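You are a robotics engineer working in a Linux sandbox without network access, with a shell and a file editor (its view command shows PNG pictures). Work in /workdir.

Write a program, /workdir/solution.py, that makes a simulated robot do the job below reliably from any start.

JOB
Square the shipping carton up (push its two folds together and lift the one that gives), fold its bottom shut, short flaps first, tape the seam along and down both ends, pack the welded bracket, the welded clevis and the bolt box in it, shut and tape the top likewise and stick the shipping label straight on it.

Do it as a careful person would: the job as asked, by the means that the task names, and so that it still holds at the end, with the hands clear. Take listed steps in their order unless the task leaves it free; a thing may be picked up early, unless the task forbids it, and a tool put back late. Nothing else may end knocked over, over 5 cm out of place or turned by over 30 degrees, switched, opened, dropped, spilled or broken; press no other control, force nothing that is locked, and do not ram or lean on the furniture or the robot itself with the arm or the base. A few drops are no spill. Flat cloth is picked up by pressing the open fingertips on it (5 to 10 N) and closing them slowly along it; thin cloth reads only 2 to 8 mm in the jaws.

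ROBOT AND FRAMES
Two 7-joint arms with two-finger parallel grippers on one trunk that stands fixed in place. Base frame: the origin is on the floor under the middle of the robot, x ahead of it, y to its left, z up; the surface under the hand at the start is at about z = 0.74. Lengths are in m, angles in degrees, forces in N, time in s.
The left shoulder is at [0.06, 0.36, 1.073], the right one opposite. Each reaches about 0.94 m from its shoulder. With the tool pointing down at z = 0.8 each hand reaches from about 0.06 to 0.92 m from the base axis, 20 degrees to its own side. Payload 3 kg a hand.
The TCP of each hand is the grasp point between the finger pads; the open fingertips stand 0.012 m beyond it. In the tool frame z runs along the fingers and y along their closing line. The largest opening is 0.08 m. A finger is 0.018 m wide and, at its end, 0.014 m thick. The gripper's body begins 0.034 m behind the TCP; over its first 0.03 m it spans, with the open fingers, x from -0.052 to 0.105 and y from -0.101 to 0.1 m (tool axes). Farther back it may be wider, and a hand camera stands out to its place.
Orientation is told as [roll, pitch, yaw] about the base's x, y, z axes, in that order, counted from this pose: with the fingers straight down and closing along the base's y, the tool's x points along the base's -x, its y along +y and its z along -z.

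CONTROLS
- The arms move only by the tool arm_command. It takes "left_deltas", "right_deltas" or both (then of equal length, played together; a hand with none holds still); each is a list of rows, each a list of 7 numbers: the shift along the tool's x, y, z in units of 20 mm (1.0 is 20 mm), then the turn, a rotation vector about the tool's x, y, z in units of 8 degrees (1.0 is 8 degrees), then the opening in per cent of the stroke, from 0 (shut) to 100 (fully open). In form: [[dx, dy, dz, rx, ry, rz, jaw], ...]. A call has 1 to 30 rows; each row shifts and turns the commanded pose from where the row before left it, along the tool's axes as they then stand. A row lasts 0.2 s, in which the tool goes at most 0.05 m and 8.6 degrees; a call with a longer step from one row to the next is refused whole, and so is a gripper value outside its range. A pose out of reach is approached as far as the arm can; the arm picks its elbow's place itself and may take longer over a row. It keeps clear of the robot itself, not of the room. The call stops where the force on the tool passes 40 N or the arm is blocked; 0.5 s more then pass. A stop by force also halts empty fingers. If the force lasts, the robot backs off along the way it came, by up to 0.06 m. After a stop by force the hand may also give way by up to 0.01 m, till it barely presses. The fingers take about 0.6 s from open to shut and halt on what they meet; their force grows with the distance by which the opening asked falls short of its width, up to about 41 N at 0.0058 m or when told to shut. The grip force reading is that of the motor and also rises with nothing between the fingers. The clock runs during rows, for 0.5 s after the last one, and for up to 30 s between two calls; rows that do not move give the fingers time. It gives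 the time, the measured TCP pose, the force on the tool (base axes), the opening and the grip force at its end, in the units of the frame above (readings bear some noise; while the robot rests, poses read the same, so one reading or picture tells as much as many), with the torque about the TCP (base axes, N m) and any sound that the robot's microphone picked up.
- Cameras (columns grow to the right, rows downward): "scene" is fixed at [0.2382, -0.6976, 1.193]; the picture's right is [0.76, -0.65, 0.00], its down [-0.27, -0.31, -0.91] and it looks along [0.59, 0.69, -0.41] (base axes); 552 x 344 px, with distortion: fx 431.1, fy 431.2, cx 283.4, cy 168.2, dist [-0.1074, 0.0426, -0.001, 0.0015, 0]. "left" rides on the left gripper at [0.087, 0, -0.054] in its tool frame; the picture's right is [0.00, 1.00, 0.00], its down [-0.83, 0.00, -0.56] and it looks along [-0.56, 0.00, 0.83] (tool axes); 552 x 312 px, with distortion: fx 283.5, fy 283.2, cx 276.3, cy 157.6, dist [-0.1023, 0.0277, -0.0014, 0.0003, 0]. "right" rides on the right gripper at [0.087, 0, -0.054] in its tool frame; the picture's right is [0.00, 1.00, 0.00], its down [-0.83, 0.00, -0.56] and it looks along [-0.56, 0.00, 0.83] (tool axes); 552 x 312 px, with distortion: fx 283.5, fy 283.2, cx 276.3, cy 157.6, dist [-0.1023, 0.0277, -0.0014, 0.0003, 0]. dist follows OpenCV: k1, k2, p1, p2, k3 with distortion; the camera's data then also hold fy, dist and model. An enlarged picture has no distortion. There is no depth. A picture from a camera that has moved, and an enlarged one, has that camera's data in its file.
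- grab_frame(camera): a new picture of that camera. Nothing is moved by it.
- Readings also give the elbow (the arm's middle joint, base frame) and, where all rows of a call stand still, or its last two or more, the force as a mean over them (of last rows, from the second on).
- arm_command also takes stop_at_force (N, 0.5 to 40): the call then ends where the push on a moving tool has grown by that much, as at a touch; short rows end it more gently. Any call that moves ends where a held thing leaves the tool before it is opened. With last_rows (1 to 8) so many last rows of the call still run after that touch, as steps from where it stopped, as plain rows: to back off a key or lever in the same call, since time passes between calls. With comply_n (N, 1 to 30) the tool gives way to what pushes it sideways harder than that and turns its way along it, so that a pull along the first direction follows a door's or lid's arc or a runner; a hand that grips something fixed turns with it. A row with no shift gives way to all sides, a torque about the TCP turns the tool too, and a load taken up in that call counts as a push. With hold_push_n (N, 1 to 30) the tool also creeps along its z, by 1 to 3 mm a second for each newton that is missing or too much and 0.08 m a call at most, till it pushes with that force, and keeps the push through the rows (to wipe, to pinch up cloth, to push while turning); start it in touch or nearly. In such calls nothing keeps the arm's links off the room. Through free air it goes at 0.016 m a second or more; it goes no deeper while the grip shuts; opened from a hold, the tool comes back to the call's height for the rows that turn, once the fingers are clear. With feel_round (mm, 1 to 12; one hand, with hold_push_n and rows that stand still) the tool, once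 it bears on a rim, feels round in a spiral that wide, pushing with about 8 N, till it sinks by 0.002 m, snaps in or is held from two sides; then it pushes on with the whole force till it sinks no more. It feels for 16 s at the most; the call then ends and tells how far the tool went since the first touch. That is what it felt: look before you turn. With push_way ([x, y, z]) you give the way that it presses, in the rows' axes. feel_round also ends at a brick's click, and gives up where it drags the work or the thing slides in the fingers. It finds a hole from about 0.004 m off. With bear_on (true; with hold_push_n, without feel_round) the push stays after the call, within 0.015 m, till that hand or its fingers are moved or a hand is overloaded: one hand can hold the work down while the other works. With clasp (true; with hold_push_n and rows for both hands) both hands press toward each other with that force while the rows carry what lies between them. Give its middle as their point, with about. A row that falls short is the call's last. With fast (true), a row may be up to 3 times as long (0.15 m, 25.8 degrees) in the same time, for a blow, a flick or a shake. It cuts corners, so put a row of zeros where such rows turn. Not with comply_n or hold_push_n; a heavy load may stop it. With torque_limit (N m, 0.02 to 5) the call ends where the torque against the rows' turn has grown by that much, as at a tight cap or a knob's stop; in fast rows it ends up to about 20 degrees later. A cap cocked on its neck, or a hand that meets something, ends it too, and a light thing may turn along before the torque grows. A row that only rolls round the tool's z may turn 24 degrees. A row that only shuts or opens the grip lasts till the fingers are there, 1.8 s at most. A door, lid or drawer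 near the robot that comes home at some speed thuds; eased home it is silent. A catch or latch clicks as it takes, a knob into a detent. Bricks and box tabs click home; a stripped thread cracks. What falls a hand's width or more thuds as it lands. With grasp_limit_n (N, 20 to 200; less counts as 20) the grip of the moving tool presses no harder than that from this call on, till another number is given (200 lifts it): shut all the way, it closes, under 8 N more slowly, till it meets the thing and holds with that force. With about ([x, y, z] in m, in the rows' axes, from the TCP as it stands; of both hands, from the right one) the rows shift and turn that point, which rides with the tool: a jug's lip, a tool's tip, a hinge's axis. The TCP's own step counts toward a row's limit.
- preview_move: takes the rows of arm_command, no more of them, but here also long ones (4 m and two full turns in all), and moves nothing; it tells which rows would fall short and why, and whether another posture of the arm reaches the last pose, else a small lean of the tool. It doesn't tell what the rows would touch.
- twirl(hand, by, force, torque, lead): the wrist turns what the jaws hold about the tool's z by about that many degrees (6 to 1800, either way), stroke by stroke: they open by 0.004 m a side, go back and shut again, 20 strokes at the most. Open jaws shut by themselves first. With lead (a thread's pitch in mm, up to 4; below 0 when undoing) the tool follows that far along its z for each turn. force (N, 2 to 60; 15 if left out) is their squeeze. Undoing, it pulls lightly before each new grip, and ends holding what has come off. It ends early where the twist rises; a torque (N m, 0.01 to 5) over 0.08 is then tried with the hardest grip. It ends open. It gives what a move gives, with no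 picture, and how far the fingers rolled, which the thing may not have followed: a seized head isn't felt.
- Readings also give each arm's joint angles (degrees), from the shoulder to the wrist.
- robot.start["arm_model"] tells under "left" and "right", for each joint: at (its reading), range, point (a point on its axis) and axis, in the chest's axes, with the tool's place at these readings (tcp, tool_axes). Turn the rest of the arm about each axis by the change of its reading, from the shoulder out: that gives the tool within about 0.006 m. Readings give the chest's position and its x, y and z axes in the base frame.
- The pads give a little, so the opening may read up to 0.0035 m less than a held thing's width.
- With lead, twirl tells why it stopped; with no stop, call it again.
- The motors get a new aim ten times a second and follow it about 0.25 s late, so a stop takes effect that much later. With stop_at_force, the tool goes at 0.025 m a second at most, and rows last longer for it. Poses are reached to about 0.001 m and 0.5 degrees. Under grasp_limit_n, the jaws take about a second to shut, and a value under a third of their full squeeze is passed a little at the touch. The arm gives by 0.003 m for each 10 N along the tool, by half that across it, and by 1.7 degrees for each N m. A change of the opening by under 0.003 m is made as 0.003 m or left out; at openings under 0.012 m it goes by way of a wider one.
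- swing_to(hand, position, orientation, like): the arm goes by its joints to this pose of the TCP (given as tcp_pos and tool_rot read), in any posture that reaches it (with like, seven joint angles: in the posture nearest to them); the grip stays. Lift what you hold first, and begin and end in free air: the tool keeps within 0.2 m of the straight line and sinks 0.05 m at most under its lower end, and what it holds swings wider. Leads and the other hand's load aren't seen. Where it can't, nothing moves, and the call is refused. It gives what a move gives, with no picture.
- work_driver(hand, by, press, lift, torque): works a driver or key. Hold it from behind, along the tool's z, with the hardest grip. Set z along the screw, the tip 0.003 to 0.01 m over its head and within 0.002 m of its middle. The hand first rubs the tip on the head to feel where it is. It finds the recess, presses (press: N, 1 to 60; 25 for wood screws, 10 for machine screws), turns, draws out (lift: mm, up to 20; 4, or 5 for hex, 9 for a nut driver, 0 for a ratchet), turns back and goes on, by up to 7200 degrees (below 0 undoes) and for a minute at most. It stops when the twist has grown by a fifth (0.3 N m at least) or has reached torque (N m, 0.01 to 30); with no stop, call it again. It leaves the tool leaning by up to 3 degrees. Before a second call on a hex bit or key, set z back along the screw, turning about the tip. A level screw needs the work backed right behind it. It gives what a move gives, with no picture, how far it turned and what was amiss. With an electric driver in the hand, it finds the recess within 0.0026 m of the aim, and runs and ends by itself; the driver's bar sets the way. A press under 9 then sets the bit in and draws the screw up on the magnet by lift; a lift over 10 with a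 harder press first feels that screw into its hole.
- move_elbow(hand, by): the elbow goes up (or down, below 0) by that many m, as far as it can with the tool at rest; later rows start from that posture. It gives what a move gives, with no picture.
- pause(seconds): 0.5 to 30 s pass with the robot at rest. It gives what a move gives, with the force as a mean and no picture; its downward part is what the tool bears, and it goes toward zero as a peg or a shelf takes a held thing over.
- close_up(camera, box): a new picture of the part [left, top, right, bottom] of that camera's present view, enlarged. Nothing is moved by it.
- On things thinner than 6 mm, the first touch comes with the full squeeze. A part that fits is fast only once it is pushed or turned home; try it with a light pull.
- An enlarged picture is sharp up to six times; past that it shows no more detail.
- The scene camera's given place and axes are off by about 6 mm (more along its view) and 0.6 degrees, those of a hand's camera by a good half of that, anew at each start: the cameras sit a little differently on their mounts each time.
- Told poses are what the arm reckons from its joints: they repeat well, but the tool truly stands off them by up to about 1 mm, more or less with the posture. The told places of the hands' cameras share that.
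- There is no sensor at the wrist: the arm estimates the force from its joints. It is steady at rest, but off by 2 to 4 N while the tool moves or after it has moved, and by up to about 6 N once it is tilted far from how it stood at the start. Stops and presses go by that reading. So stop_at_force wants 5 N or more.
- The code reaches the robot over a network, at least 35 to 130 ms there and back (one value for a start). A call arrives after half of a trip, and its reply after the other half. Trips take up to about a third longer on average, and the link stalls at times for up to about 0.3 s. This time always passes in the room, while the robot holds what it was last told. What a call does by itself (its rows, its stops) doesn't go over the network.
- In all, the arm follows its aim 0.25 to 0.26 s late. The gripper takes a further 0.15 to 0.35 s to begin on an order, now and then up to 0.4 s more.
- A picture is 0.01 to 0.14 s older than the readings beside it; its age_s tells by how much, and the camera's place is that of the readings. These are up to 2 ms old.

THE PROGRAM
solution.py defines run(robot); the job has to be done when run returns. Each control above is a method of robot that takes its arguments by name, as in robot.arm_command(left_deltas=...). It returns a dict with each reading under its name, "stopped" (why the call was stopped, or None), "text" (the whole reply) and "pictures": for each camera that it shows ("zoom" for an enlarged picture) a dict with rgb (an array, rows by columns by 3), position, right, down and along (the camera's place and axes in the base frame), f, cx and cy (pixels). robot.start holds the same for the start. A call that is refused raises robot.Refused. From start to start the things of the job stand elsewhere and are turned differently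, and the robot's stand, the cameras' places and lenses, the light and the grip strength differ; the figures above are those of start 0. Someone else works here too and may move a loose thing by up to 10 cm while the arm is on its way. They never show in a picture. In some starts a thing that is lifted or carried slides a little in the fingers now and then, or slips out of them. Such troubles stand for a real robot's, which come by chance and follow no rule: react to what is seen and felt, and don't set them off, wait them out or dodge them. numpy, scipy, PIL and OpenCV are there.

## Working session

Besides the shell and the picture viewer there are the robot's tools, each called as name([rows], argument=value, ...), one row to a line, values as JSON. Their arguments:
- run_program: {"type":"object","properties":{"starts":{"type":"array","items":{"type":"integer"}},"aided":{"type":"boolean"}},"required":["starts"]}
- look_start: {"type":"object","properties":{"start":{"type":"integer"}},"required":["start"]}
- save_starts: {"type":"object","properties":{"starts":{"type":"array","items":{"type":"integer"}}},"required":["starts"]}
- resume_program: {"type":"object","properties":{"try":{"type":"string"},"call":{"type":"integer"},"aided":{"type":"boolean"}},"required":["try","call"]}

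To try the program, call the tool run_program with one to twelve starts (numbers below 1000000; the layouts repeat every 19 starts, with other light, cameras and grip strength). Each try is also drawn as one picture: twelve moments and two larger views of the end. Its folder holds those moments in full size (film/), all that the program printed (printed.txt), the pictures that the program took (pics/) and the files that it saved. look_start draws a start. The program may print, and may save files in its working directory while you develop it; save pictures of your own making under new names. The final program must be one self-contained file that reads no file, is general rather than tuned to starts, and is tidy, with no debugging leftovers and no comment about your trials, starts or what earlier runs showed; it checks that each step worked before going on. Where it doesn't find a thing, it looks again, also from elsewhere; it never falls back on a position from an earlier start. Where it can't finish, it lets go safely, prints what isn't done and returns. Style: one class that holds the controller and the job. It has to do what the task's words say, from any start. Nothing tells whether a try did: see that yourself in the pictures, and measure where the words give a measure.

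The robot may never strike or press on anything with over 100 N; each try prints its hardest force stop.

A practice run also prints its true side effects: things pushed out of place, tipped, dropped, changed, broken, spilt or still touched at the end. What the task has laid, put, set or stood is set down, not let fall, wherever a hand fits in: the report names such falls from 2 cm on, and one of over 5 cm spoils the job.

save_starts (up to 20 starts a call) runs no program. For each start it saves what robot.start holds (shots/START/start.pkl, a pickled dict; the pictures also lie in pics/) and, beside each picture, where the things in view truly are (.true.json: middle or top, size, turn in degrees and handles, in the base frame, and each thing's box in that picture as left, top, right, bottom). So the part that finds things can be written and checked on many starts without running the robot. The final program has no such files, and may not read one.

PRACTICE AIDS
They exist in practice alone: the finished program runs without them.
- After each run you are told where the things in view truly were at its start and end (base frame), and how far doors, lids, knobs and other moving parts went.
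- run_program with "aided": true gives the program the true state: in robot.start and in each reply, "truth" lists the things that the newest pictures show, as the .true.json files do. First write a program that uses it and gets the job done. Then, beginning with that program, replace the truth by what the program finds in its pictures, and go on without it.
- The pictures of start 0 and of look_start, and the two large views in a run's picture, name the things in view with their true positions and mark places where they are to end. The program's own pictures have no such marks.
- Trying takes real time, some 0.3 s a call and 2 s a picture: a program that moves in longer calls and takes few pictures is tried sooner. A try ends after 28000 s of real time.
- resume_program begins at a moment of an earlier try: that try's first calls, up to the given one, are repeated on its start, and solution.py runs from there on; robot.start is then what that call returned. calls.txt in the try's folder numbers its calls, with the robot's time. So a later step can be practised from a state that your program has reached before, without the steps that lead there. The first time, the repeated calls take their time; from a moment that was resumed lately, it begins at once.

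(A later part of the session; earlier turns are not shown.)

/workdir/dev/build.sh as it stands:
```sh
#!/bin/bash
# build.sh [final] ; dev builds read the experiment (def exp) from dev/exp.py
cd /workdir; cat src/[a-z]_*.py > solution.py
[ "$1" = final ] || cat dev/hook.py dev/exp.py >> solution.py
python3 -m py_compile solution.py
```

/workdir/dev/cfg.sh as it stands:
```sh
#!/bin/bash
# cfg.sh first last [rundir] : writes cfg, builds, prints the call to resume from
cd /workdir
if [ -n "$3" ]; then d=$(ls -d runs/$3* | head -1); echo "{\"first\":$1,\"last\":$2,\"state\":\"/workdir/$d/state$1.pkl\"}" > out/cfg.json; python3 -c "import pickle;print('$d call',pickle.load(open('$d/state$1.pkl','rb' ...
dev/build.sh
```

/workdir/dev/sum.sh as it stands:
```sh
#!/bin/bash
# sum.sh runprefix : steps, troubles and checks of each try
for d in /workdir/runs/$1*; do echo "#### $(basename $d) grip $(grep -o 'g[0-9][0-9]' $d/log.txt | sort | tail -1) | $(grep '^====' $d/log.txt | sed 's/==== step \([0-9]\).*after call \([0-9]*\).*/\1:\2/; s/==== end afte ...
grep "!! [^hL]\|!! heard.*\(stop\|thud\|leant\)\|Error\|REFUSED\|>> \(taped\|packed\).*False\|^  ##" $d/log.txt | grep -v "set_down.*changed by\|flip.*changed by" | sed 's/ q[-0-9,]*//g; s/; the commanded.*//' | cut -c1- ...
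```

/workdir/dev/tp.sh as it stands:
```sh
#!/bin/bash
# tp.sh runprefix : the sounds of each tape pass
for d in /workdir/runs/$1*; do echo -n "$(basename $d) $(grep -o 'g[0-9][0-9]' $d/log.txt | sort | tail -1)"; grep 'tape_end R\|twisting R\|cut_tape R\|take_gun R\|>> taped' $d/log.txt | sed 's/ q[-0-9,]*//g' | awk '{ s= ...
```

```bash
cd /workdir; cat src/c_vision.py src/d_find.py src/e_parts.py
```

```text
    # ------------------------------------------------------------------ seeing

    def shoot(self, side):
        """A new picture of that hand's camera: undistorted, as tint and light, with the hands masked out."""
        picture = self.robot.grab_frame(camera=side)["pictures"][side]
        lens = np.array([[picture["f"], 0, picture["cx"]], [0, picture.get("fy", picture["f"]), picture["cy"]], [0, 0, 1]])
        rgb = cv2.undistort(np.asarray(picture["rgb"], np.float32), lens, np.array(picture.get("dist", [0.0] * 5)))
        rgb = cv2.GaussianBlur(rgb, (0, 0), 0.8) + 4
        light = rgb[..., 1]
        tint = np.log(rgb[..., ::2] / light[..., None])
        if side not in self.grey:
            table = (light > np.median(light)) & (np.abs(tint - [0.03, -0.07]).max(axis=2) < 0.16)
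            self.grey[side] = np.median(tint[table], axis=0), np.median(light[table])
        view = {"side": side, "lens": lens, "origin": np.array(picture["position"]),
                "axes": np.column_stack([picture["right"], picture["down"], picture["along"]]),
                "tint": tint - self.grey[side][0], "light": light / self.grey[side][1]}
        hands = []
        for each in SIGN:
            position, rotation = self.pose(each)
            solids = hand_shape(self.state[each + "_width"])[:2 if each == side else None]
            hands += [solid @ rotation.T + position for solid in solids]
        view["open"] = cv2.dilate(self.paint(view, hands), np.ones((13, 13))) == 0
        return view

    def camera(self, view, mount=None):
        """The true place and axes of a view's camera; mount is its shift and turn on the hand."""
        mount = self.mount[view["side"]] if mount is None else mount
        return view["origin"] + view["axes"] @ mount[:3], view["axes"] @ Rotation.from_rotvec(mount[3:]).as_matrix()

    def project(self, view, points, mount=None):
        origin, frame = self.camera(view, mount)
        local = (points - origin) @ frame @ view["lens"].T
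        return local[..., :2] / np.maximum(local[..., 2:], 0.02)

    def ground(self, view, pixel, height):
        """The point at that height which shows in this pixel."""
        origin, frame = self.camera(view)
        ray = frame @ np.linalg.solve(view["lens"], [pixel[0], pixel[1], 1.0])
        return origin + ray * (height - origin[2]) / min(ray[2], -1e-3)

    def paint(self, view, solids):
        """The pixels that the solids cover."""
        canvas = np.zeros(view["light"].shape, np.uint8)
        origin, frame = self.camera(view)
        for solid in solids:
            if ((solid - origin) @ frame[:, 2]).min() > 0.005:
                hull = cv2.convexHull((self.project(view, solid) * 8).astype(np.int32))
                cv2.fillConvexPoly(canvas, hull, 1, shift=3)
        return canvas

    def sample(self, view, image, points):
        """The image's values at these points of the room; nan where they are out of sight."""
        pixels = self.project(view, points).astype(np.float32).reshape(-1, points.shape[-2], 2)
        image = np.where(view["open"], image, np.nan).astype(np.float32)
        return cv2.remap(image, pixels, None, cv2.INTER_LINEAR, borderValue=np.nan).reshape(points.shape[:-1])

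    def colour(self, view, name):
        """How much each pixel looks like the named thing, from 0 to 1."""
        if name not in view:
            tint, light = view["tint"], view["light"]
            if name == "feeder":
                share = (0.9 - light) / 0.5 * (np.abs(cv2.blur(tint, (3, 3)) - [-0.08, 0.19]).max(axis=2) < 0.14)
            elif name == "label":
                share = cv2.morphologyEx((light - 0.3) / 0.6 * (tint[..., 1] > -0.1), cv2.MORPH_CLOSE, np.ones((5, 5)))
            else:
                r, b = TINTS[name]
                size = np.hypot(r, b)
                along, aside = tint @ [r / size, b / size], tint @ [b / size, -r / size]
                share = along / size * (np.abs(aside) < 0.08 + 0.25 * along)
            share = np.clip(share, 0, 1).astype(np.float32)
            if name not in ("card", "tape", "label"):
                inside = np.zeros(share.shape, np.uint8)
                for outline in self.blobs(share * view["open"]):
                    cv2.fillPoly(inside, [cv2.convexHull(outline) if name in ("bolt box", "feeder") else outline], 1)
                share = np.maximum(share, cv2.erode(inside, np.ones((5, 5))))
            view[name] = share
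        return view[name]

    @staticmethod
    def blobs(share):
        outlines = cv2.findContours((share > 0.5).astype(np.uint8), cv2.RETR_EXTERNAL, cv2.CHAIN_APPROX_SIMPLE)[0]
        return sorted((o for o in outlines if cv2.contourArea(o) > 80), key=cv2.contourArea, reverse=True)

    def cover(self, views, name, solids):
        """Pixels of the solids that show the colour, less those that don't."""
        return sum(((2 * self.colour(view, name) - 1) * view["open"])[self.paint(view, solids) > 0].sum() for view in views)

    @staticmethod
    def silhouette(pixels, sizes):
        """Points along the outer outline of projected solids, as weights on their corners, with outward normals."""
        hulls = []
        for start, size in zip(np.cumsum([0] + sizes), sizes):
            first = start + cv2.convexHull(pixels[start:start + size].astype(np.float32), returnPoints=False).ravel()
            second = np.roll(first, -1)
            step = pixels[second] - pixels[first]
            length = np.linalg.norm(step, axis=1) + 1e-9
            normal = step[:, ::-1] * [1, -1] / length[:, None]
            hulls.append((first, second, length, normal))
        first, second, length, normal = (np.concatenate(part) for part in zip(*hulls))
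        counts = np.minimum(np.round(length / 4), 150).astype(int)
        edge = np.repeat(np.arange(len(first)), counts)
        share = (np.arange(len(edge)) - np.repeat(np.cumsum(counts) - counts, counts) + 0.5) / counts[edge]
        weights = np.zeros((len(edge), len(pixels)))
        weights[np.arange(len(edge)), first[edge]] = 1 - share
        weights[np.arange(len(edge)), second[edge]] = share
        beyond = weights @ pixels + 0.4 * normal[edge]
        outer = np.ones(len(edge), bool)
        for corners, _, _, normals in hulls:
            outer &= (beyond @ normals.T - (pixels[corners] * normals).sum(axis=1)).max(axis=1) > 0
        return weights[outer], normal[edge][outer]

    def edges(self, view, name, points, normals, reach):
        """For each outline point: is it in sight, how far out the colour ends, and how clear that edge is."""
        offsets = np.arange(-reach - 3, reach + 4)
        grid = (points[:, None] + normals[:, None] * offsets[:, None]).astype(np.float32)
        profile = cv2.remap(self.colour(view, name), grid, None, cv2.INTER_LINEAR)
        free = cv2.remap(view["open"].astype(np.float32), grid, None, cv2.INTER_NEAREST)
        windows = np.lib.stride_tricks.sliding_window_view(profile, 7, axis=1)
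        fall = windows @ [0.2, 0.4, 0.4, 0, -0.4, -0.4, -0.2] * free[:, :-6] * free[:, 6:]
        best = (fall * np.exp(-0.5 * (offsets[3:-3] / reach) ** 2)).argmax(axis=1)
        rows = np.arange(len(points))
        window = windows[rows, best]
        high, low = window[:, :3].max(axis=1), window[:, 4:].min(axis=1)
        fine = np.clip((window[:, 1:6] - low[:, None]) / (high - low + 1e-3)[:, None], 0, 1).sum(axis=1) - 2.5
        return free[:, reach] * free[:, reach + 6] > 0, best - reach + fine, fall[rows, best]

    def fit(self, views, name, model, guess, spread, calibrate=False):
        """The model's values that lay its outline on the colour's edges, and the share of the outline that matches."""
        count = len(guess)
        if calibrate:
            guess, spread = [*guess, *np.zeros(12)], [*spread, *np.tile([0.004] * 3 + [0.006] * 3, 2)]
        guess, spread = np.array(guess, float), np.array(spread, float)
        values, match = guess.copy(), 0.0
        for reach in (20, 12, 8, 5, 3, 3):
            trials = values + np.vstack([0 * spread, np.diag(spread) * 0.01])
            shapes = [model(trial[:count]) for trial in trials]
            matrix, target, seen, hits = [np.eye(len(values))], [(guess - values) / spread], 0, 0
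            for view in views:
                at = count + 6 * (view["side"] == "right")
                pixels = np.array([self.project(view, np.vstack(shape), trial[at:at + 6] if calibrate else None)
                                   for shape, trial in zip(shapes, trials)])
                weights, normals = self.silhouette(pixels[0], [len(solid) for solid in shapes[0]])
                if not len(weights):
                    continue
                visible, miss, clear = self.edges(view, name, weights @ pixels[0], normals, reach)
                good = visible & (clear > 0.35)
                trust = 0.4 * good / np.sqrt(1 + (3 * miss / reach) ** 2)
                slopes = ((weights @ (pixels[1:] - pixels[0])) * normals).sum(axis=2).T / 0.01
                matrix.append(slopes * trust[:, None])
                target.append(miss * trust)
                seen, hits = seen + visible.sum(), hits + (good & (np.abs(miss) < 2)).sum()
            values = values + spread * np.linalg.lstsq(np.vstack(matrix), np.concatenate(target), rcond=None)[0]
            match = hits / max(seen, 25)
        return values, match

    def search(self, views, name, model, guesses, spread, keep=3):
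        """Fits the few guesses that cover the colour best; gives the best fit."""
        guesses = sorted(guesses, key=lambda guess: -self.cover(views, name, model(guess)))[:keep]
        fits = [self.fit(views, name, model, guess, spread) for guess in guesses]
        return max(fits, key=lambda found: found[1] * max(self.cover(views, name, model(found[0])), 1), default=(None, 0.0))

    def spots(self, views, name, height, farthest=1.0):
        """Where the colour's larger blobs lie on the work top."""
        found = []
        for view in views:
            for outline in self.blobs(self.colour(view, name) * view["open"])[:6]:
                moments = cv2.moments(outline)
                point = self.ground(view, (moments["m10"] / moments["m00"], moments["m01"] / moments["m00"]), height)
                if 0.45 < point[0] < farthest and -0.9 < point[1] < self.left_edge + 0.02:
                    found.append(point)
        return found

    def spot(self, views, name):
        """The place (x, y, heading) of a part, the gun or the feeder in these views, or None."""
        middle, headings = {"gun": ((0.035, 0.009, 0.056), range(-180, 180, 10)),
                            "feeder": ((0.03, 0, 0.05), range(-40, 41, 20))}.get(name, ((0, 0, 0.018), range(0, 180, 15)))
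        guesses = [(*(point - turn(UP, heading) @ middle)[:2], heading)
                   for point in self.spots(views, name, TABLE + middle[2]) for heading in headings]
        place, match = self.search(views, name, lambda p: placed(SHAPES[name], p), guesses, (0.03, 0.03, 20))
        self.tipped.pop(name, None)
        if name in PARTS and name in self.places and match < 0.68:
            return self.spot_tipped(views, name)
        if name == "gun" and self.gun_home is not None and (match < 0.6 or self.cover(views, name, placed(SHAPES[name][1:], place)) < 0):
            return self.spot_fallen_gun(views)
        return place if match > 0.5 else None

    def spot_tipped(self, views, name):
        """The middle and the long way of a part that shows whole near its last place but doesn't stand upright."""
        for view in views:
            for outline in self.blobs(self.colour(view, name) * view["open"])[:3]:
                points = np.float32([self.ground(view, pixel, TABLE + 0.02)[:2] for pixel in outline[:, 0]])
                middle, size, heading = cv2.minAreaRect(points)
                if 0.04 < max(size) < 0.13 and min(size) > 0.02 and np.hypot(*(middle - self.places[name][:2])) < 0.25:
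                    self.tipped[name] = "fallen over"
                    return np.array([*middle, heading + 90 * (size[0] < size[1])])
        return None

    def spot_fallen_gun(self, views):
        """The place of a gun that lies upturned or stands on edge, told as if it lay hub up with its roll there."""
        def model(values):
            x, y, heading, pitch, roll = values
            solids = [SHAPES["gun"][0], disc(*GUN_ROLL[:2], 0.051, (0.006, 0.054))]
            if roll > 135:  # The side plate hides these ends.
                solids = [np.clip(solid, [-1, least_v, -1], [most_u, 1, 1]) for solid, least_v, most_u in zip(solids, (-1, 0.016), (-0.045, 1))]
            rotation = turn(UP, heading) @ turn(way(-90), pitch) @ turn(way(0), roll)
            return placed([(solid - GUN_ROLL) @ rotation.T for solid in solids], (x, y, 0), TABLE + 0.027 * (1 + abs(sin(roll))))

        def guesses(lie):
            handles = {heading: model((0, 0, heading, *lie))[0].mean(axis=0) for heading in range(-180, 180, 10)}
            return [(*(point - handle)[:2], heading, *lie)
                    for point in self.spots(views, "gun", handles[0][2], 1.15) if point[1] < 0 for heading, handle in handles.items()]

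        for view in views:
            view["gun or tape"] = np.maximum(self.colour(view, "gun"), self.colour(view, "tape"))
        fits = [self.search(views, "gun or tape", model, guesses(lie), (0.03, 0.03, 20, 3, 0.01))
                for lie in ((0, 180), (7, 90), (21, -90), (-5, -90), (-50, -90))]
        fits = [(values, match) for values, match in fits if match > 0.3
                and min(self.cover(views, name, [solid]) for name, solid in zip(("gun", "gun or tape"), model(values))) > 50]
        if not fits:
            return None
        values = max(fits, key=lambda found: found[1] * self.cover(views, "gun or tape", model(found[0])))[0]
        self.tipped["gun"] = "upturned" if values[4] > 135 else "on edge"
        return np.array([*(values[:2] - (turn(UP, values[2]) @ GUN_ROLL)[:2]), values[2]])

    def spot_flat(self, views):
        """The place of the flat carton in these views, or None."""
        guesses = [(point[0], point[1] + shift, heading, 2.0) for point in self.spots(views, "card", TABLE + 0.01)
                   for heading in range(-135, -44, 10) for shift in (-0.04, 0, 0.04)]
        place, match = self.search(views, "card", lying_carton, guesses, (0.05, 0.05, 15, 0.05))
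        return place if match > 0.55 else None

    def table_edge(self, views, inward, offsets, stretch):
        """The offset of the innermost straight line, beside the given stretch, where a bright top begins."""
        lines = offsets[:, None, None] * inward + stretch[:, None] * np.abs(np.cross(UP, inward)) + UP * TABLE
        steps = np.hstack([np.log(self.sample(view, view["light"], lines + inward * 0.007)
                                  / self.sample(view, view["light"], lines - inward * 0.007)) for view in views])
        rise = np.clip(np.nan_to_num(steps), -0.25, 0.25).sum(axis=1) / (np.isfinite(steps).sum(axis=1) + 10)
        rise = np.convolve(rise, np.hanning(9), "same")
        return offsets[(rise > 0.7 * rise.max()) & (rise >= np.roll(rise, 1))][-1]

    # ------------------------------------------------------------------ finding

    def scan(self):
        """Views of the whole work top, a pair at a time."""
        for left, right, azimuth in ((0.12, -0.4, 180), (-0.02, -0.62, 160), (0.3, -0.15, 200), (0.12, -0.4, 130)):
            yield self.look(left=((0.72, left), azimuth, 22, 0.45), right=((0.72, right), 360 - azimuth, 22, 0.45))

    def find(self, name, side):
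        """Looks for a thing where it was last seen, and then everywhere; notes its place."""
        if name != "gun":
            self.rest(OTHER[side])
        for _ in range(3):
            if name in self.places:
                x, y, heading = self.places[name]
                wish = {"gun": ((x - 0.02, y, TABLE + 0.03), 260 + wrap(heading, 180), 20, 0.26 if self.gun_home is None else 0.42),
                        "feeder": ((x, y, TABLE + 0.07), 180 + heading, 35, 0.25)}.get(name, ((x, y), 180, 20, 0.28))
                place = self.spot(self.look(**{side: wish}), name)
                if place is not None:
                    self.places[name] = place
                    if np.hypot(place[0] - x, place[1] - y) < 0.03:
                        return place
                    continue
            self.places[name] = self.find_anywhere(name, lambda views: self.spot(views, name))
        raise RuntimeError(f"the {name} can't be made out")

    def find_anywhere(self, name, spot):
        for views in self.scan():
            place = spot(views)
            if place is not None:
                return place
        raise RuntimeError(f"the {name} isn't to be seen")

    def view_lying(self):
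        x, y = self.places["carton"][:2]
        return self.look(left=((x, y + 0.13), 90, 35, 0.4), right=((x, y - 0.08), 290, 30, 0.38))

    def find_lying(self):
        """Notes the place and the shear of the carton while it lies on a long wall."""
        for _ in range(2):
            views = self.view_lying()
            x, y, heading, _ = self.places["carton"]
            guesses = [(x + dx, y + dy, heading, shear) for dx in (-0.06, 0, 0.06) for dy in (-0.06, 0, 0.06)
                       for shear in (2, 25, 50, 80)]
            place, match = self.search(views, "card", lying_carton, [self.places["carton"], *guesses], (0.04, 0.04, 10, 15))
            if match > 0.6:
                self.places["carton"] = place
                return place
            self.places["carton"] = self.find_anywhere("carton", self.spot_flat)
        raise RuntimeError("the lying carton can't be made out")

    def standing_carton(self, values):
        """The upright carton; values are x, y, heading, shear and the upper flaps' angles (far, left, near, right)."""
        return placed(carton_shape(values[3], values[4:], 0 if self.level == ON_FLAPS else 90), values, self.level)

    def view_standing(self, slant, sides):
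        return self.look(**{side: (self.at(0, 0, -0.03), 190 - 90 * SIGN[side] + slant, 45, 0.4) for side in sides})

    def find_standing(self, *stands, sides=SIGN):
        """Notes the place of the upright carton; stands are likely angles of its (short, long) flaps. Gives the flaps' angles."""
        x, y, heading = self.places["carton"][:3]
        views = []
        for slant, reach in ((0, 1), (35, 1), (-35, 3)):
            views += self.view_standing(slant, sides)
            steps = range(-reach, reach + 1)
            guesses = [(x + 0.05 * east, y + 0.05 * north, heading + 20 * turned, 90, *stand, *stand)
                       for stand in stands for east in steps for north in steps for turned in steps]
            values, match = self.search(views, "card", self.standing_carton, guesses, (0.03, 0.03, 10, 4, 15, 15, 15, 15))
            if match > 0.65 and len(views) > 1:
                self.places["carton"] = values[:4]
                return values[4:]
        raise RuntimeError("the upright carton can't be made out")

    def at(self, x, y, h=0.0):
        """The point x along the upright carton, y to its left and h over its long hinges."""
        east, north, heading = self.places["carton"][:3]
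        return np.array([east, north, self.level + LONG_HINGE + h]) + way(heading) * x + way(heading + 90) * y

    @property
    def heading(self):
        return self.places["carton"][2]

    def survey(self):
        """Finds the work top's edges and all things, and learns from the flat carton how the cameras sit."""
        views = next(self.scan())
        self.front_edge = self.table_edge(views, way(0), np.arange(0.44, 0.62, 0.002), np.arange(-0.5, 0.25, 0.01))
        self.left_edge = -self.table_edge(views, way(-90), np.arange(-0.58, -0.15, 0.002), np.arange(0.58, 0.86, 0.01))
        flat = self.spot_flat(views)
        self.places["carton"] = self.find_anywhere("carton", self.spot_flat) if flat is None else flat
        views += self.view_lying()
        values, match = self.fit(views, "card", lying_carton, self.places["carton"], (0.03, 0.03, 5, 0.05), calibrate=True)
        if match > 0.6:
            self.places["carton"], self.mount["left"], self.mount["right"] = values[:4], values[4:10], values[10:]
        for name in ("gun", "feeder", *PARTS):
            place = self.spot(views, name)
            if place is None:
                self.find(name, "right" if name == "gun" else "left")
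            else:
                self.places[name] = place
        gun, feeder = (np.vstack(placed(BOUNDS[name], self.places[name]))[:, 1] for name in ("gun", "feeder"))
        self.midway = (gun.max() + feeder.min()) / 2

    # ------------------------------------------------------------------ handling the parts

    def clearance(self, points, but):
        """How far the points keep from the bounding boxes of all things but one."""
        gap = 1.0
        for name, place in self.places.items():
            if name != but:
                local = (points - [place[0], place[1], TABLE]) @ turn(UP, place[2])
                for solid in BOUNDS.get(name) or CARTON_BOUNDS[self.level]:
                    gap = min(gap, np.maximum(solid.min(axis=0) - local, local - solid.max(axis=0)).max(axis=1).min())
        return gap

    def opening(self, name):
        return 0.04 if name == "gun" else 0.08 if name in self.tipped else PARTS[name][0] + 0.026

    def room(self, side, pose, name):
        """The clearance of a hand that is opened for the named part, at that pose and on its way there."""
        if not self.reaches(side, pose, 0.004):
            return -1.0
        points = hand_points(pose, self.opening(name))
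        return min(points[:, 2].min() - TABLE, *(self.clearance(points + UP * height, name) for height in (0, 0.04, 0.08)))

    def grasps(self, name, place, packing):
        """Poses that hold a part across its width, the plainest first; for packing, those from which it hangs low enough."""
        _, deep, shallow = PARTS[name]
        if name in self.tipped:
            ways = [(0, 0.772, 0, askew, 0) for askew in (0, 15, -15, 90)]
        elif not packing:
            slide = 0.006 if name == "clevis" else 0.02
            ways = [(lean, height, aside, askew, cant) for askew, cant in ((0, 0), (12, 0), (-12, 0), (0, 9), (0, -9))
                    for aside in (0, slide, -slide) for lean in (0, 20, -20, 35)
                    for height in (deep, shallow - (abs(lean) + abs(cant)) / 3000)]
        else:
            ways = [(30, 0.778, 0.025, 0, 0), (-30, 0.778, -0.025, 0, 0)] if name == "bolt box" else [(0, shallow, 0, 0, 0)]
        return [(np.array([*place[:2], height]) + way(azimuth) * aside, turn(way(azimuth), cant) @ hand(azimuth + askew, lean))
                for lean, height, aside, askew, cant in ways for azimuth in 180 + wrap(place[2], 180) + np.array([0, 180])]

    def best_grasp(self, side, name, place, packing):
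        """The first grasp with ample room, else the one with the most; None if there is no room."""
        best, most = None, 0.0015
        for pose in self.grasps(name, place, packing):
            gap = self.room(side, pose, name)
            if gap > most:
                best, most = pose, gap
            if gap > 0.009:
                break
        return best

    def pick(self, side, name, packing):
        """Takes a part up after a last look from close above it; gives the grasp, or None if there is none now."""
        for _ in range(5):
            pose = self.best_grasp(side, name, self.places[name], packing)
            if pose is None:
                return None
            self.jaw[side] = 100
            self.travel({side: raised(pose, 0.11)}, 0.98)
            before, tipped, place = self.places[name], name in self.tipped, self.spot([self.shoot(side)], name)
            self.places[name] = self.find(name, side) if place is None else place
            if place is None or np.hypot(*(place - before)[:2]) > 0.012 or tipped != (name in self.tipped):
                continue
            spin = turn(UP, np.clip(wrap(place[2] - before[2], 180), -15, 15))
            pose = spin @ (pose[0] - [*before[:2], 0]) + [*place[:2], 0], spin @ pose[1]
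            self.go(side, raised(pose, 0.06), jaw=self.opening(name) / 0.0008)
            if not self.go(side, pose, stop_at_force=12):
                width = self.grip(side, 0)
                if width > 0.003 if tipped else abs(width - PARTS[name][0] + 0.001) < 0.004:
                    self.carried = side, name, pose
                    self.shift(side, UP * 0.03, step=0.01)
                    return pose
            self.grip(side, self.opening(name) / 0.0008)
            self.shift(side, UP * 0.1)
        raise RuntimeError(f"the {name} can't be gripped")

    def carry_height(self, name, start, end):
        """The least height of the TCP at which the hand and the part in it pass over all things between two poses."""
        bulk = np.vstack([disc(0, 0, 0.055, [TABLE - start[0][2]]), *(hand_points((0, pose[1]), 0.04)[::5] for pose in (start, end))])
        points = (np.linspace(start[0], end[0], 12)[:, None] + bulk).reshape(-1, 3)
        return start[0][2] + next((lift for lift in (0.03, 0.06, 0.1) if self.clearance(points + UP * lift, name) > 0.012), 0.19)

    def free_spot(self, side, name, grasp, least_y):
        """A roomy place left of least_y where this hand can put the part, best one that the right hand can pack it from."""
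        place, choices = self.places[name], []
        spin = turn(UP, wrap(200 - bearing(grasp[1][:, 0])))
        heading = wrap(place[2] + bearing(spin[:, 0]), 180)
        for x in np.arange(self.front_edge + 0.045, 0.86, 0.025):
            for y in np.arange(least_y, self.left_edge - 0.04, 0.02):
                pose = spin @ (grasp[0] - [*place[:2], 0]) + [x, y, 0], spin @ grasp[1]
                if self.reaches(side, pose, 0.015):
                    space = self.clearance(np.array([[x, y, TABLE]]), name)
                    handy = any(self.reaches("right", each, 0.015) for each in self.grasps(name, (x, y, heading), True))
                    bonus = handy * (0.05 if self.level == ON_BOTTOM else 0.012)
                    choices.append((min(space, 0.075) + bonus + 0.002 * y - 0.002 * x, pose, (x, y, heading)))
        for _, pose, spot in sorted(choices, key=lambda choice: -choice[0]):
            if self.room(side, pose, name) > 0.003 and (self.level != ON_BOTTOM or self.best_grasp("right", name, spot, True)):
                return pose, np.array(spot)
        return None

    def relay(self, name, least_y):
        """Moves a part to a free spot left of least_y."""
        for side in SIGN:
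            grasp = self.best_grasp(side, name, self.places[name], False)
            if grasp is None or self.free_spot(side, name, grasp, least_y) is None:
                continue
            self.rest(OTHER[side])
            grasp = self.pick(side, name, False)
            if grasp is not None:
                pose, spot = self.free_spot(side, name, grasp, least_y) or (grasp, self.places[name])
                self.travel({side: raised(pose, 0.03)}, self.carry_height(name, grasp, pose), step=0.035)
                self.places[name] = spot
                self.set_down(pose)
                return
        raise RuntimeError(f"no hand can move the {name}")

    def clear_parts(self, least_y):
        """Moves the parts that are in the way of the work on the carton, as far as a hand gets at them."""
        def clear(place):
            return place[0] > 0.79 or place[1] > least_y - (0.06 if place[0] > self.front_edge + 0.15 else 0.01)

        for name in sorted(PARTS, key=lambda name: -self.places[name][1]):
            if not clear(self.places[name]):
                with suppress(RuntimeError):
                    self.repeat(lambda: self.relay(name, least_y), lambda: clear(self.find(name, "left")))
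```

```bash
cd /workdir; dev/cfg.sh 3 3 101_start256
```

```text
runs/101_start256 call 132
```

resume_program(try="101_start256", call=132, aided=true)

```text
start 256: the program ran to its end; ended at 518 s after 132 calls; force stops 0; side effects: none; picture: runs/107_start256/film.png
truly, at the start (base frame, m): shipping carton middle [0.73, -0.225, 0.742], turned -90.0 degrees; welded bracket middle [0.693, -0.057, 0.759], turned -128.0 degrees; shipping carton inside top [0.685, -0.225, 0.818], turned -90.0 degrees; welded clevis middle [0.646, 0.134, 0.759], turned -104.0 degrees; bolt box middle [0.768, 0.122, 0.756], turned 112.0 degrees; shipping label middle [0.82, -0.01, 0.815], turned -90.0 degrees; shipping carton back bottom flap middle [0.641, -0.375, 0.751], turned to 0.0 degrees (shut 90.0, open 0.0); shipping carton front bottom flap middle [0.641, -0.225, 0.742], turned to 0.0 degrees (shut 90.0, open 0.0); shipping carton right bottom flap middle [0.645, -0.41, 0.744], turned to -0.0 degrees (shut 90.0, open 0.0); shipping carton left bottom flap middle [0.645, -0.19, 0.748], turned to 0.0 degrees (shut 90.0, open 0.0); label feeder middle [0.846, -0.01, 0.777], turned -90.0 degrees; shipping carton back wall middle [0.73, -0.375, 0.751], turned to 178.0 degrees (shut 90.0, open 0.0); shipping carton right wall middle [0.73, -0.41, 0.744], turned to 2.0 degrees (shut 90.0, open 0.0); shipping carton left wall middle [0.73, -0.19, 0.748], turned to 2.0 degrees (shut 90.0, open 0.0)
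truly, at the end (base frame, m): shipping carton middle [0.649, -0.349, 0.866], turned -8.0 degrees; welded bracket middle [0.568, 0.2, 0.759], turned -160.0 degrees; shipping carton inside top [0.66, -0.273, 0.911], turned -8.0 degrees; welded clevis middle [0.646, 0.134, 0.759], turned -104.0 degrees; bolt box middle [0.768, 0.122, 0.756], turned 112.0 degrees; shipping label middle [0.82, -0.01, 0.815], turned -90.0 degrees; shipping carton front bottom flap middle [0.654, -0.311, 0.917], turned to 89.8 degrees (shut 90.0, open 0.0); shipping carton left bottom flap middle [0.59, -0.265, 0.913], turned to 90.0 degrees (shut 90.0, open 0.0); shipping carton left wall middle [0.552, -0.258, 0.866], turned to 87.4 degrees (shut 90.0, open 0.0); shipping carton back bottom flap middle [0.672, -0.236, 0.917], turned to 90.3 degrees (shut 90.0, open 0.0); shipping carton right bottom flap middle [0.736, -0.282, 0.913], turned to 90.0 degrees (shut 90.0, open 0.0); shipping carton front top flap middle [0.649, -0.348, 0.778], turned to 1.5 degrees (shut 90.0, open 0.0); shipping carton left top flap middle [0.552, -0.258, 0.782], turned to 0.0 degrees (shut 90.0, open 0.0); shipping carton right wall middle [0.774, -0.289, 0.866], turned to 87.4 degrees (shut 90.0, open 0.0); shipping carton back wall middle [0.677, -0.198, 0.866], turned to 92.6 degrees (shut 90.0, open 0.0); red tape gun middle [0.758, -0.607, 0.769], turned 10.0 degrees
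truly, parts that move: shipping carton back bottom flap turns from 90 (shut) to 0 (open) degrees: 0 at the start, -1.5 to 90.3 on the way, 90.3 at the end; shipping carton front bottom flap turns from 90 (shut) to 0 (open) degrees: 0 at the start, -1.8 to 90.3 on the way, 89.8 at the end; shipping carton right bottom flap turns from 90 (shut) to 0 (open) degrees: -0 at the start, -0 to 120.5 on the way, 90 at the end; shipping carton left bottom flap turns from 90 (shut) to 0 (open) degrees: 0 at the start, 0 to 115.3 on the way, 90 at the end; shipping carton back wall turns from 90 (shut) to 0 (open) degrees: 178 at the start, 45 to 178 on the way, 92.6 at the end; shipping carton right wall turns from 90 (shut) to 0 (open) degrees: 2 at the start, 2 to 135 on the way, 87.4 at the end; shipping carton left wall turns from 90 (shut) to 0 (open) degrees: 2 at the start, 2 to 135 on the way, 87.4 at the end; shipping carton back top flap turns from 90 (shut) to 0 (open) degrees: 0 at the start, -0.3 to 7 on the way, 1.3 at the end
```

```bash
cd /workdir; dev/tp.sh 107; dev/sum.sh 107; sed 's/ q[-0-9,]*//g' runs/107*/log.txt | cut -c1-170 | grep -v "pic\|look" | head -70
```

```text
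107_start256 g20
   2.1rr 2.9. 3.4. 3.9. 3.9. 4.2. 4.2. 4.2. 4.2. 4.4. cccccccc False
   2.1rr 2.1. 3.4r 3.4r 3.4r cccccS True
#### 107_start256 grip g20 | 3:132 end 262 
  >> taped () False
#235 460 draw_tape/tape_end R 390,-235,1031 F3,-1,-4 w22.1g20 !! right hand out of reach, approached as far as the arm can: row 5 (row 5: joint 4 at its end (1 is at the shoulder); short by 0.004 m and 1.0 degr
==== step 3 tape the bottom after call 132 {'carton': [0.668, -0.27, -7.937, 87.06], 'gun': [0.744, -0.606, 10.165], 'feeder': [0.821, -0.01, 0.543], 'bracket': [0.568, 0
  >> find_standing ((90, 90),) [ 0.6626 -0.2702 -7.0512 86.5815] [ 90.     100.4677  92.3425  92.7033] match 0.83
     truth [0.648, -0.349, 0.866] -8.0 90 {'left bottom': 89.7, 'front bottom': 90.0, 'left wall': 87.4, 'back bottom': 90.0, 'back wall': 92.6, 'right bottom': 89.7, 'le
  >> spot gun [ 0.7439 -0.6056  9.9628] match 0.75 truth ([0.744, -0.606, 0.769], 10.0, 0)
#139 258 grip_handle/travel R 706,-630,828 F0,-2,1 w79.8
#140 261 take_gun/grip_handle R 705,-630,769 F-1,-2,5 w79.8
#141 263 grip_handle/grip R 706,-630,768 F-1,-0,4 w22.1g20
#142 264 tape_once/take_gun R 706,-630,797 F-0,-0,-3 w22.1g20
#143 270 tape_once/draw_tape R 817,-290,1056 F1,0,-5 w22.1g20
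#144 270 tape_once/draw_tape R 810,-288,1057 F1,0,-4 w22.1g20
#145 275 draw_tape/tape_far_end_twisting R 796,-287,1104 F1,0,-4 w22.1g20 !! heard: rip, rip
#146 278 tape_once/draw_tape R 783,-287,1129 F0,0,-4 w22.1g20
#147 279 tape_once/draw_tape R 784,-286,1122 F2,-0,-2 w22.1g19
#148 280 draw_tape/press R 784,-287,1122 F1,-0,3 w22.1g20 !! heard: rip
#149 280 draw_tape/press R 783,-286,1122 F2,-0,5 w22.1g20
#150 284 tape_once/draw_tape R 679,-274,1122 F2,0,5 w22.1g20 !! heard: rip, rip
#151 285 tape_once/draw_tape L 594,-262,957 F0,-0,-1 w35.9
#152 288 tape_once/draw_tape L 668,-219,964 F-1,-1,-1 w80.1
#153 289 tape_once/draw_tape L 667,-218,934 F-2,1,4 w80.1
#154 290 draw_tape/press L 668,-218,933 F-4,2,10 w79.8
#155 291 draw_tape/press L 668,-219,933 F-5,2,15 w79.8
#156 292 draw_tape/press L 668,-219,933 F-5,2,16 w79.8
#157 295 tape_once/draw_tape R 557,-259,1122 F3,1,6 w22.1g20 !! heard: rip, rip, rip
#158 302 tape_once/draw_tape R 394,-239,1042 F1,0,-4 w22.1g20
#159 305 draw_tape/tape_end R 388,-238,1026 F1,-1,-5 w22.9g20
#160 308 draw_tape/tape_end R 389,-239,1031 F2,0,-4 w23.4g20
#161 310 draw_tape/tape_end R 392,-239,1033 F1,0,-4 w23.9g20
#162 313 draw_tape/tape_end R 393,-240,1012 F1,0,-4 w23.9g20
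#163 316 draw_tape/tape_end R 394,-239,1012 F1,-0,-5 w24.2g20
#164 320 draw_tape/tape_end R 395,-240,1013 F2,0,-4 w24.2g20
#165 323 draw_tape/tape_end R 394,-240,998 F1,0,-4 w24.2g20
#166 326 draw_tape/tape_end R 395,-241,998 F1,-0,-4 w24.2g20
#167 329 draw_tape/tape_end R 395,-240,999 F2,-0,-4 w24.4g20
#168 331 draw_tape/cut_tape R 430,-244,1018 F1,-0,-5 w24.2g20
#169 332 draw_tape/cut_tape R 440,-245,1020 F-2,0,-3 w23.4g20
#170 333 draw_tape/cut_tape R 437,-246,1023 F0,-0,-4 w23.4g20
#171 335 draw_tape/cut_tape R 447,-246,1027 F-7,1,-1 w23.4g20
#172 336 draw_tape/cut_tape R 430,-244,1018 F1,-0,-5 w23.4g20
#173 338 draw_tape/cut_tape R 443,-245,1023 F-8,2,1 w23.9g20
#174 339 draw_tape/cut_tape R 444,-246,1029 F1,1,-6 w23.7g20
#175 341 draw_tape/cut_tape R 457,-247,1034 F-8,1,3 w24.2g20
#176 343 tape_once/draw_tape R 472,-249,1131 F1,0,-4 w22.6g20
#177 349 tape_once/return_gun R 706,-633,819 F1,-1,-3 w22.1g20 !! heard: snap
#178 350 return_gun/set_down R 706,-632,781 F0,0,-4 w22.1g20
#179 351 return_gun/set_down R 706,-633,770 F0,0,0 w22.1g20
#180 353 set_down/grip R 706,-633,769 F1,0,2 w48.1
#181 354 return_gun/set_down R 705,-633,868 F0,-0,-1 w48.1
#182 355 repeat/tape_once L 668,-219,1005 F-1,0,2 w80.1
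  >> find_standing ((90, 90), (90, 35)) [ 0.6628 -0.2729 -8.6687 87.548 ] [84.0449 83.085  90.0948 84.9435] match 0.79
     truth [0.648, -0.349, 0.866] -8.0 90 {'front bottom': 89.8, 'back bottom': 90.3, 'right bottom': 90.0, 'left bottom': 90.0, 'back wall': 92.6, 'right wall': 87.4, 'l
#189 366 rest/travel L 500,500,1069 F1,-1,3 w80.1
  >> taped () False
  >> find_standing ((87, 35), (90, 90)) [ 0.6627 -0.2731 -8.7079 87.5384] [84.2838 82.6385 86.3374 82.0386] match 0.76
     truth [0.648, -0.349, 0.866] -8.0 90 {'front bottom': 89.8, 'back bottom': 90.3, 'right bottom': 90.0, 'left bottom': 90.0, 'back wall': 92.6, 'right wall': 87.4, 'l
#197 383 catch_longs/travel L 676,-182,983 F-1,0,1 w80.1 R 649,-363,983 F1,1,0 w48.1
#198 387 tape_once/catch_longs L 666,-239,942 F-2,1,1 w80.1 R 658,-307,942 F1,1,0 w48.1
#199 388 tape_once/hold_longs L 666,-240,933 F-2,-1,6 w79.8 R 657,-306,933 F1,2,6 w48.1
#200 389 hold_longs/press R 657,-306,933 F0,1,8 w48.1
#201 391 tape_once/hold_longs L 673,-196,978 F-1,1,-1 w80.1
#202 392 tape_once/hold_longs L 674,-190,1000 F-2,0,1 w0.0g15
#203 397 tape_once/hold_longs L 594,-248,937 F-0,-1,0 w0.0g15
#204 398 tape_once/hold_longs L 589,-264,936 F1,0,0 w35.9
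#205 400 hold_longs/press L 589,-264,934 F1,1,5 w35.9
#206 400 hold_longs/press L 589,-264,934 F-0,2,9 w35.9
#207 401 hold_longs/press L 589,-264,934 F-1,2,11 w35.9
#208 403 tape_once/hold_longs R 658,-326,1030 F0,0,0 w48.1
  >> find_standing ((90, 90),) [ 0.6629 -0.2721 -7.6671 87.216 ] [ 90.     102.404   92.4031  94.3123] match 0.86
     truth [0.649, -0.349, 0.866] -8.0 90 {'left bottom': 89.8, 'left wall': 87.4, 'front bottom': 89.9, 'back bottom': 90.1, 'back wall': 92.6, 'right bottom': 89.8, 'le
  >> spot gun [ 0.7535 -0.6071  9.7898] match 0.74 truth ([0.753, -0.607, 0.769], 10.0, 0)
#215 415 grip_handle/travel R 714,-630,828 F0,0,0 w80.1
```

```bash
cd /workdir; sed 's/ q[-0-9,]*//g' runs/107*/log.txt | cut -c1-170 | grep -v "pic\|look" | sed -n 70,110p
```

```text
#215 415 grip_handle/travel R 714,-630,828 F0,0,0 w80.1
#216 418 take_gun/grip_handle R 714,-630,770 F1,-0,2 w80.1
#217 420 grip_handle/grip R 714,-630,770 F1,-0,3 w22.1g20
#218 421 tape_once/take_gun R 714,-630,798 F1,-2,-4 w22.1g20
#219 426 tape_once/draw_tape R 818,-294,1058 F1,-1,-4 w22.1g20
#220 427 tape_once/draw_tape R 812,-293,1058 F1,-0,-3 w22.1g20
#221 432 draw_tape/tape_far_end_twisting R 796,-291,1107 F1,2,-5 w22.1g20 !! heard: rip, rip
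#222 434 tape_once/draw_tape R 784,-290,1131 F2,-0,-4 w22.1g20
#223 435 tape_once/draw_tape R 784,-289,1123 F1,0,-4 w22.1g20
#224 436 draw_tape/press R 784,-289,1123 F1,0,1 w22.1g20 !! heard: rip
#225 437 draw_tape/press R 784,-289,1123 F1,-0,4 w22.1g20
#226 441 tape_once/draw_tape R 680,-275,1123 F3,1,7 w22.1g20 !! heard: rip, rip
#227 442 tape_once/draw_tape L 590,-264,956 F-1,2,-0 w35.9
#228 444 tape_once/draw_tape L 668,-220,964 F0,0,-1 w80.1
#229 446 tape_once/draw_tape L 668,-220,934 F-2,1,2 w80.1
#230 447 draw_tape/press L 668,-220,934 F-3,1,8 w80.1
#231 448 draw_tape/press L 668,-220,933 F-4,1,14 w80.1
#232 449 draw_tape/press L 668,-220,933 F-5,2,16 w80.1
#233 452 tape_once/draw_tape R 558,-259,1123 F2,-1,5 w22.1g20 !! heard: rip, rip, rip
#234 459 tape_once/draw_tape R 394,-236,1045 F2,-1,-6 w22.1g20
#235 460 draw_tape/tape_end R 390,-235,1031 F3,-1,-4 w22.1g20 !! right hand out of reach, approached as far as the arm can: row 5 (row 5: joint 4 at its end (1 is at the 
#236 463 draw_tape/tape_end R 391,-236,1030 F2,1,-4 w23.4g20 !! heard: rip
#237 466 draw_tape/tape_end R 389,-236,1014 F2,0,-5 w23.4g20 !! heard: rip
#238 469 draw_tape/tape_end R 389,-236,999 F2,-0,-5 w23.4g20 !! heard: rip
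#239 471 draw_tape/cut_tape R 428,-241,1019 F1,1,-4 w23.4g20
#240 472 draw_tape/cut_tape R 439,-243,1021 F0,2,-5 w23.4g20
#241 473 draw_tape/cut_tape R 436,-242,1025 F0,0,-5 w23.4g20
#242 475 draw_tape/cut_tape R 448,-244,1028 F-1,-0,-3 w23.4g20
#243 476 draw_tape/cut_tape R 428,-241,1019 F1,1,-5 w23.4g20
#244 478 draw_tape/cut_tape R 442,-243,1023 F-2,1,-4 w23.4g20 !! heard: snap
#245 480 tape_once/draw_tape R 470,-247,1133 F2,1,-4 w22.6g20
#246 486 tape_once/return_gun R 711,-632,820 F0,-1,-3 w22.1g20
#247 487 return_gun/set_down R 711,-632,782 F0,-0,-3 w22.1g20
#248 488 return_gun/set_down R 712,-632,770 F2,-0,-1 w22.1g20
#249 490 set_down/grip R 712,-632,769 F2,-1,1 w48.1
#250 491 return_gun/set_down R 712,-632,869 F1,-0,1 w48.1
#251 492 repeat/tape_once L 668,-220,1003 F-1,-1,0 w80.1
  >> find_standing ((90, 90), (90, 35)) [ 0.663  -0.2732 -8.5693 87.5686] [84.673  83.3978 90.2335 83.7697] match 0.83
     truth [0.649, -0.349, 0.866] -8.0 90 {'front bottom': 89.8, 'back bottom': 90.3, 'right bottom': 90.0, 'left bottom': 90.0, 'back wall': 92.6, 'right wall': 87.4, 'l
#258 503 rest/travel L 500,501,1070 F1,-1,2 w80.1
  >> taped () True
```

```bash
cd /workdir; dev/tp.sh 101; diff /tmp/src_101/f_job.py src/f_job.py
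```

```text
101_start247 g39
   1.8r 1.8. 1.8r 1.8. 1.8r 1.8r 1.8. 1.8r cccS True
   1.8r 1.8. 1.8r 1.8. 1.8r 2.4. 3.3. 3.9. cccccccc False
   1.8r 1.8. 1.8r 1.8. 2.0r 2.0r 2.0r 2.0. cSr True
101_start248 g44
   1.9r 1.9. 1.9r 1.9. 1.9r 1.9r 1.9. 1.9r cccS True
   1.9r 1.9. 1.9r 1.9. 1.9. 1.9r 1.9. 1.9r cSr True
101_start249 g23
   1.9rr 2.2r 2.5r 2.5. 2.5r cccS True
   1.9rr 2.8r 3.1r 3.1r 3.4. cccccS True
101_start254 g28
   1.9r 1.9. 1.9r 1.9. 2.5r 2.6r 2.6r 2.6. cccS True
   1.9r 1.9. 1.9r 1.9. 2.2r 2.2r 2.2. 2.2r cSr True
101_start256 g21
   2.1rr 2.6. 2.9. 3.1. 3.1. cccccS False
   2.1rr 2.1r 2.6r 2.6. 2.9r cccS True
   2.1rr 2.1r 2.9r 2.9. 2.9r cccS True
101_start263 g34
   1.8r 1.8. 1.8r 1.8. 2.1r 2.1r 2.1r 2.1. cccS True
   1.8r 1.8. 1.8r 1.8. 2.1r 2.1r 2.1r 2.1. cSr True
101_start265 g39
    False
   1.9r 1.9. 1.9r 1.9. 2.1r 2.1r 2.1. 2.1r cccS True
    False
   1.9r 1.9. 1.9r 1.9. 1.9r 2.3. 3.4. 3.8. cccccccc False
   1.9r 1.9. 1.9r 1.9. 2.2r 2.2r 2.3r 2.2Sr ccSccrS True
101_start268 g40
   1.8r 1.8. 1.8r 1.8. 1.8r 1.8r 1.8. 1.8r cccS True
   1.8r 1.8. 1.8r 1.8. 1.8r 1.8r 1.8. 1.8r cSr True
101_start273 g28
   2.0r 2.0. 2.0r 2.0. 2.1r 2.1r 2.1. 2.1r cccS True
   2.0r 2.0. 2.0r 2.0. 2.3r 2.5r 2.5r 2.5. cSr True
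101_start275 g41
   2.0r 2.0. 2.0r 2.0. 2.0r 2.0r 2.0. 2.0r cccS True
   2.0r 2.0. 2.0r 2.0. 2.0r 2.0r 2.0. 2.0r cSr True
101_start282 g31
   2.0r 2.0. 2.0r 2.0. 2.0r 2.0r 2.0. 2.0r cccS True
   2.0rr 2.0. 2.0r 2.0. 2.0r 2.0r 2.0. 2.0r cSr True
101_start284 g28
   2.0r 2.0. 2.0r 2.0. 2.6r 2.6r 2.6. 2.6r cccS True
   2.0r 2.0. 2.0r 2.0. 2.3r 2.6r 2.6. 2.6r cSr True
346d345
<         normal = 90 - 90 * sign
348,354c347,357
<         strokes = [(h, h + 0.011) for h in np.linspace(-0.046, -0.013, 4)] if sign > 0 else [
<             (-0.008, -0.008), (-0.014, -0.025), (-0.026, -0.036), (-0.037, -0.046)]
<         for begin, end in strokes:
<             pried = np.clip(self.state["right_width"] - HANDLE, 0, 0.0015) * (sign < 0)
<             x = sign * (LENGTH / 2 + BOARD + ROLLER_RADIUS - 4 * max(pried - 0.0005, 0))
<             self.go("right", *[self.gun_pose(x, h + 5 * pried, pitch, normal, force)
<                                for h, force in ((begin, -2), (begin, 6), (end, 10), (end, -2))], step=0.004)
---
>         strokes = {1: [(-0.047, -0.039), (-0.031, -0.02), (-0.013, -0.002)], -1: [(-0.009, -0.009), (-0.02, -0.031), (-0.037, -0.046)]}
>         deeper = 0.0
>         for begin, end in strokes[sign]:
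>             for more in (0.0, 0.0025, 0.0025):
>                 deeper = min(deeper + more, 0.006)
>                 sag = 5 * np.clip(self.state["right_width"] - HANDLE, 0, 0.0015)
>                 x = sign * (LENGTH / 2 + BOARD + ROLLER_RADIUS - deeper)
>                 self.go("right", *[self.gun_pose(x, h + sag, pitch, 90 - 90 * sign, force)
>                                    for h, force in ((begin, -8), (begin, 6), (end, 10), (end, -8))], step=0.004)
>                 if self.heard("rip"):
>                     break
371c374
<             if "snap" in self.state["text"]:
---
>             if self.heard("snap"):
399d401
<         self.go("right", gun(-0.131, -0.046, 60), step=0.004)
554c556
<         grasp = pinch(np.array([x, y, TABLE + LABEL_HEIGHT + 0.001]) - way(heading) * PANEL / 2, heading, 36, 0.022)
---
>         grasp = pinch(np.array([x, y, TABLE + LABEL_HEIGHT + 0.003]) - way(heading) * PANEL / 2, heading, 36, 0.022)
574c576
<         """Lays the label along the seam, far end first, pushes it on and slides the fingers off it."""
---
>         """Lays the label along the seam, far end first; the right hand pins that end while the left fingers slide off."""
579c581,585
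<         self.go("left", raised(pose(50), 0.06), jaw=0)
---
>         pin = touch(hand(self.heading - 75, 45), self.at(0.036, -0.02, 0.002), UP)
>         beside = shifted(pin, UP * 0.04 - way(self.heading + 90) * 0.1)
>         self.jaw = dict.fromkeys(SIGN, 0)
>         self.travel({"right": beside}, 0.98)
>         self.go("left", raised(pose(50), 0.06))
581,584c587,591
<         self.go("left", *[pose(slope) for slope in range(50, 9, -5)], step=0.005)
<         idle = self.force("left")[2]
<         self.go("left", pose(5), pose(0), step=0.005)
<         self.press("left", pose(0), idle + 10)
---
>         self.go("left", *[pose(slope) for slope in range(50, -1, -5)], step=0.005)
>         self.go("right", raised(pin, 0.012), step=0.02)
>         idle = self.force("right")[2]
>         self.go("right", raised(pin, -0.002), step=0.004)
>         self.press("right", self.aim["right"], idle + 10)
587a595
>         self.go("right", raised(pin, 0.02), beside, step=0.02)
```

```bash
cd /workdir; dev/cfg.sh 7 7 101_start247
```

```text
runs/101_start247 call 354
```

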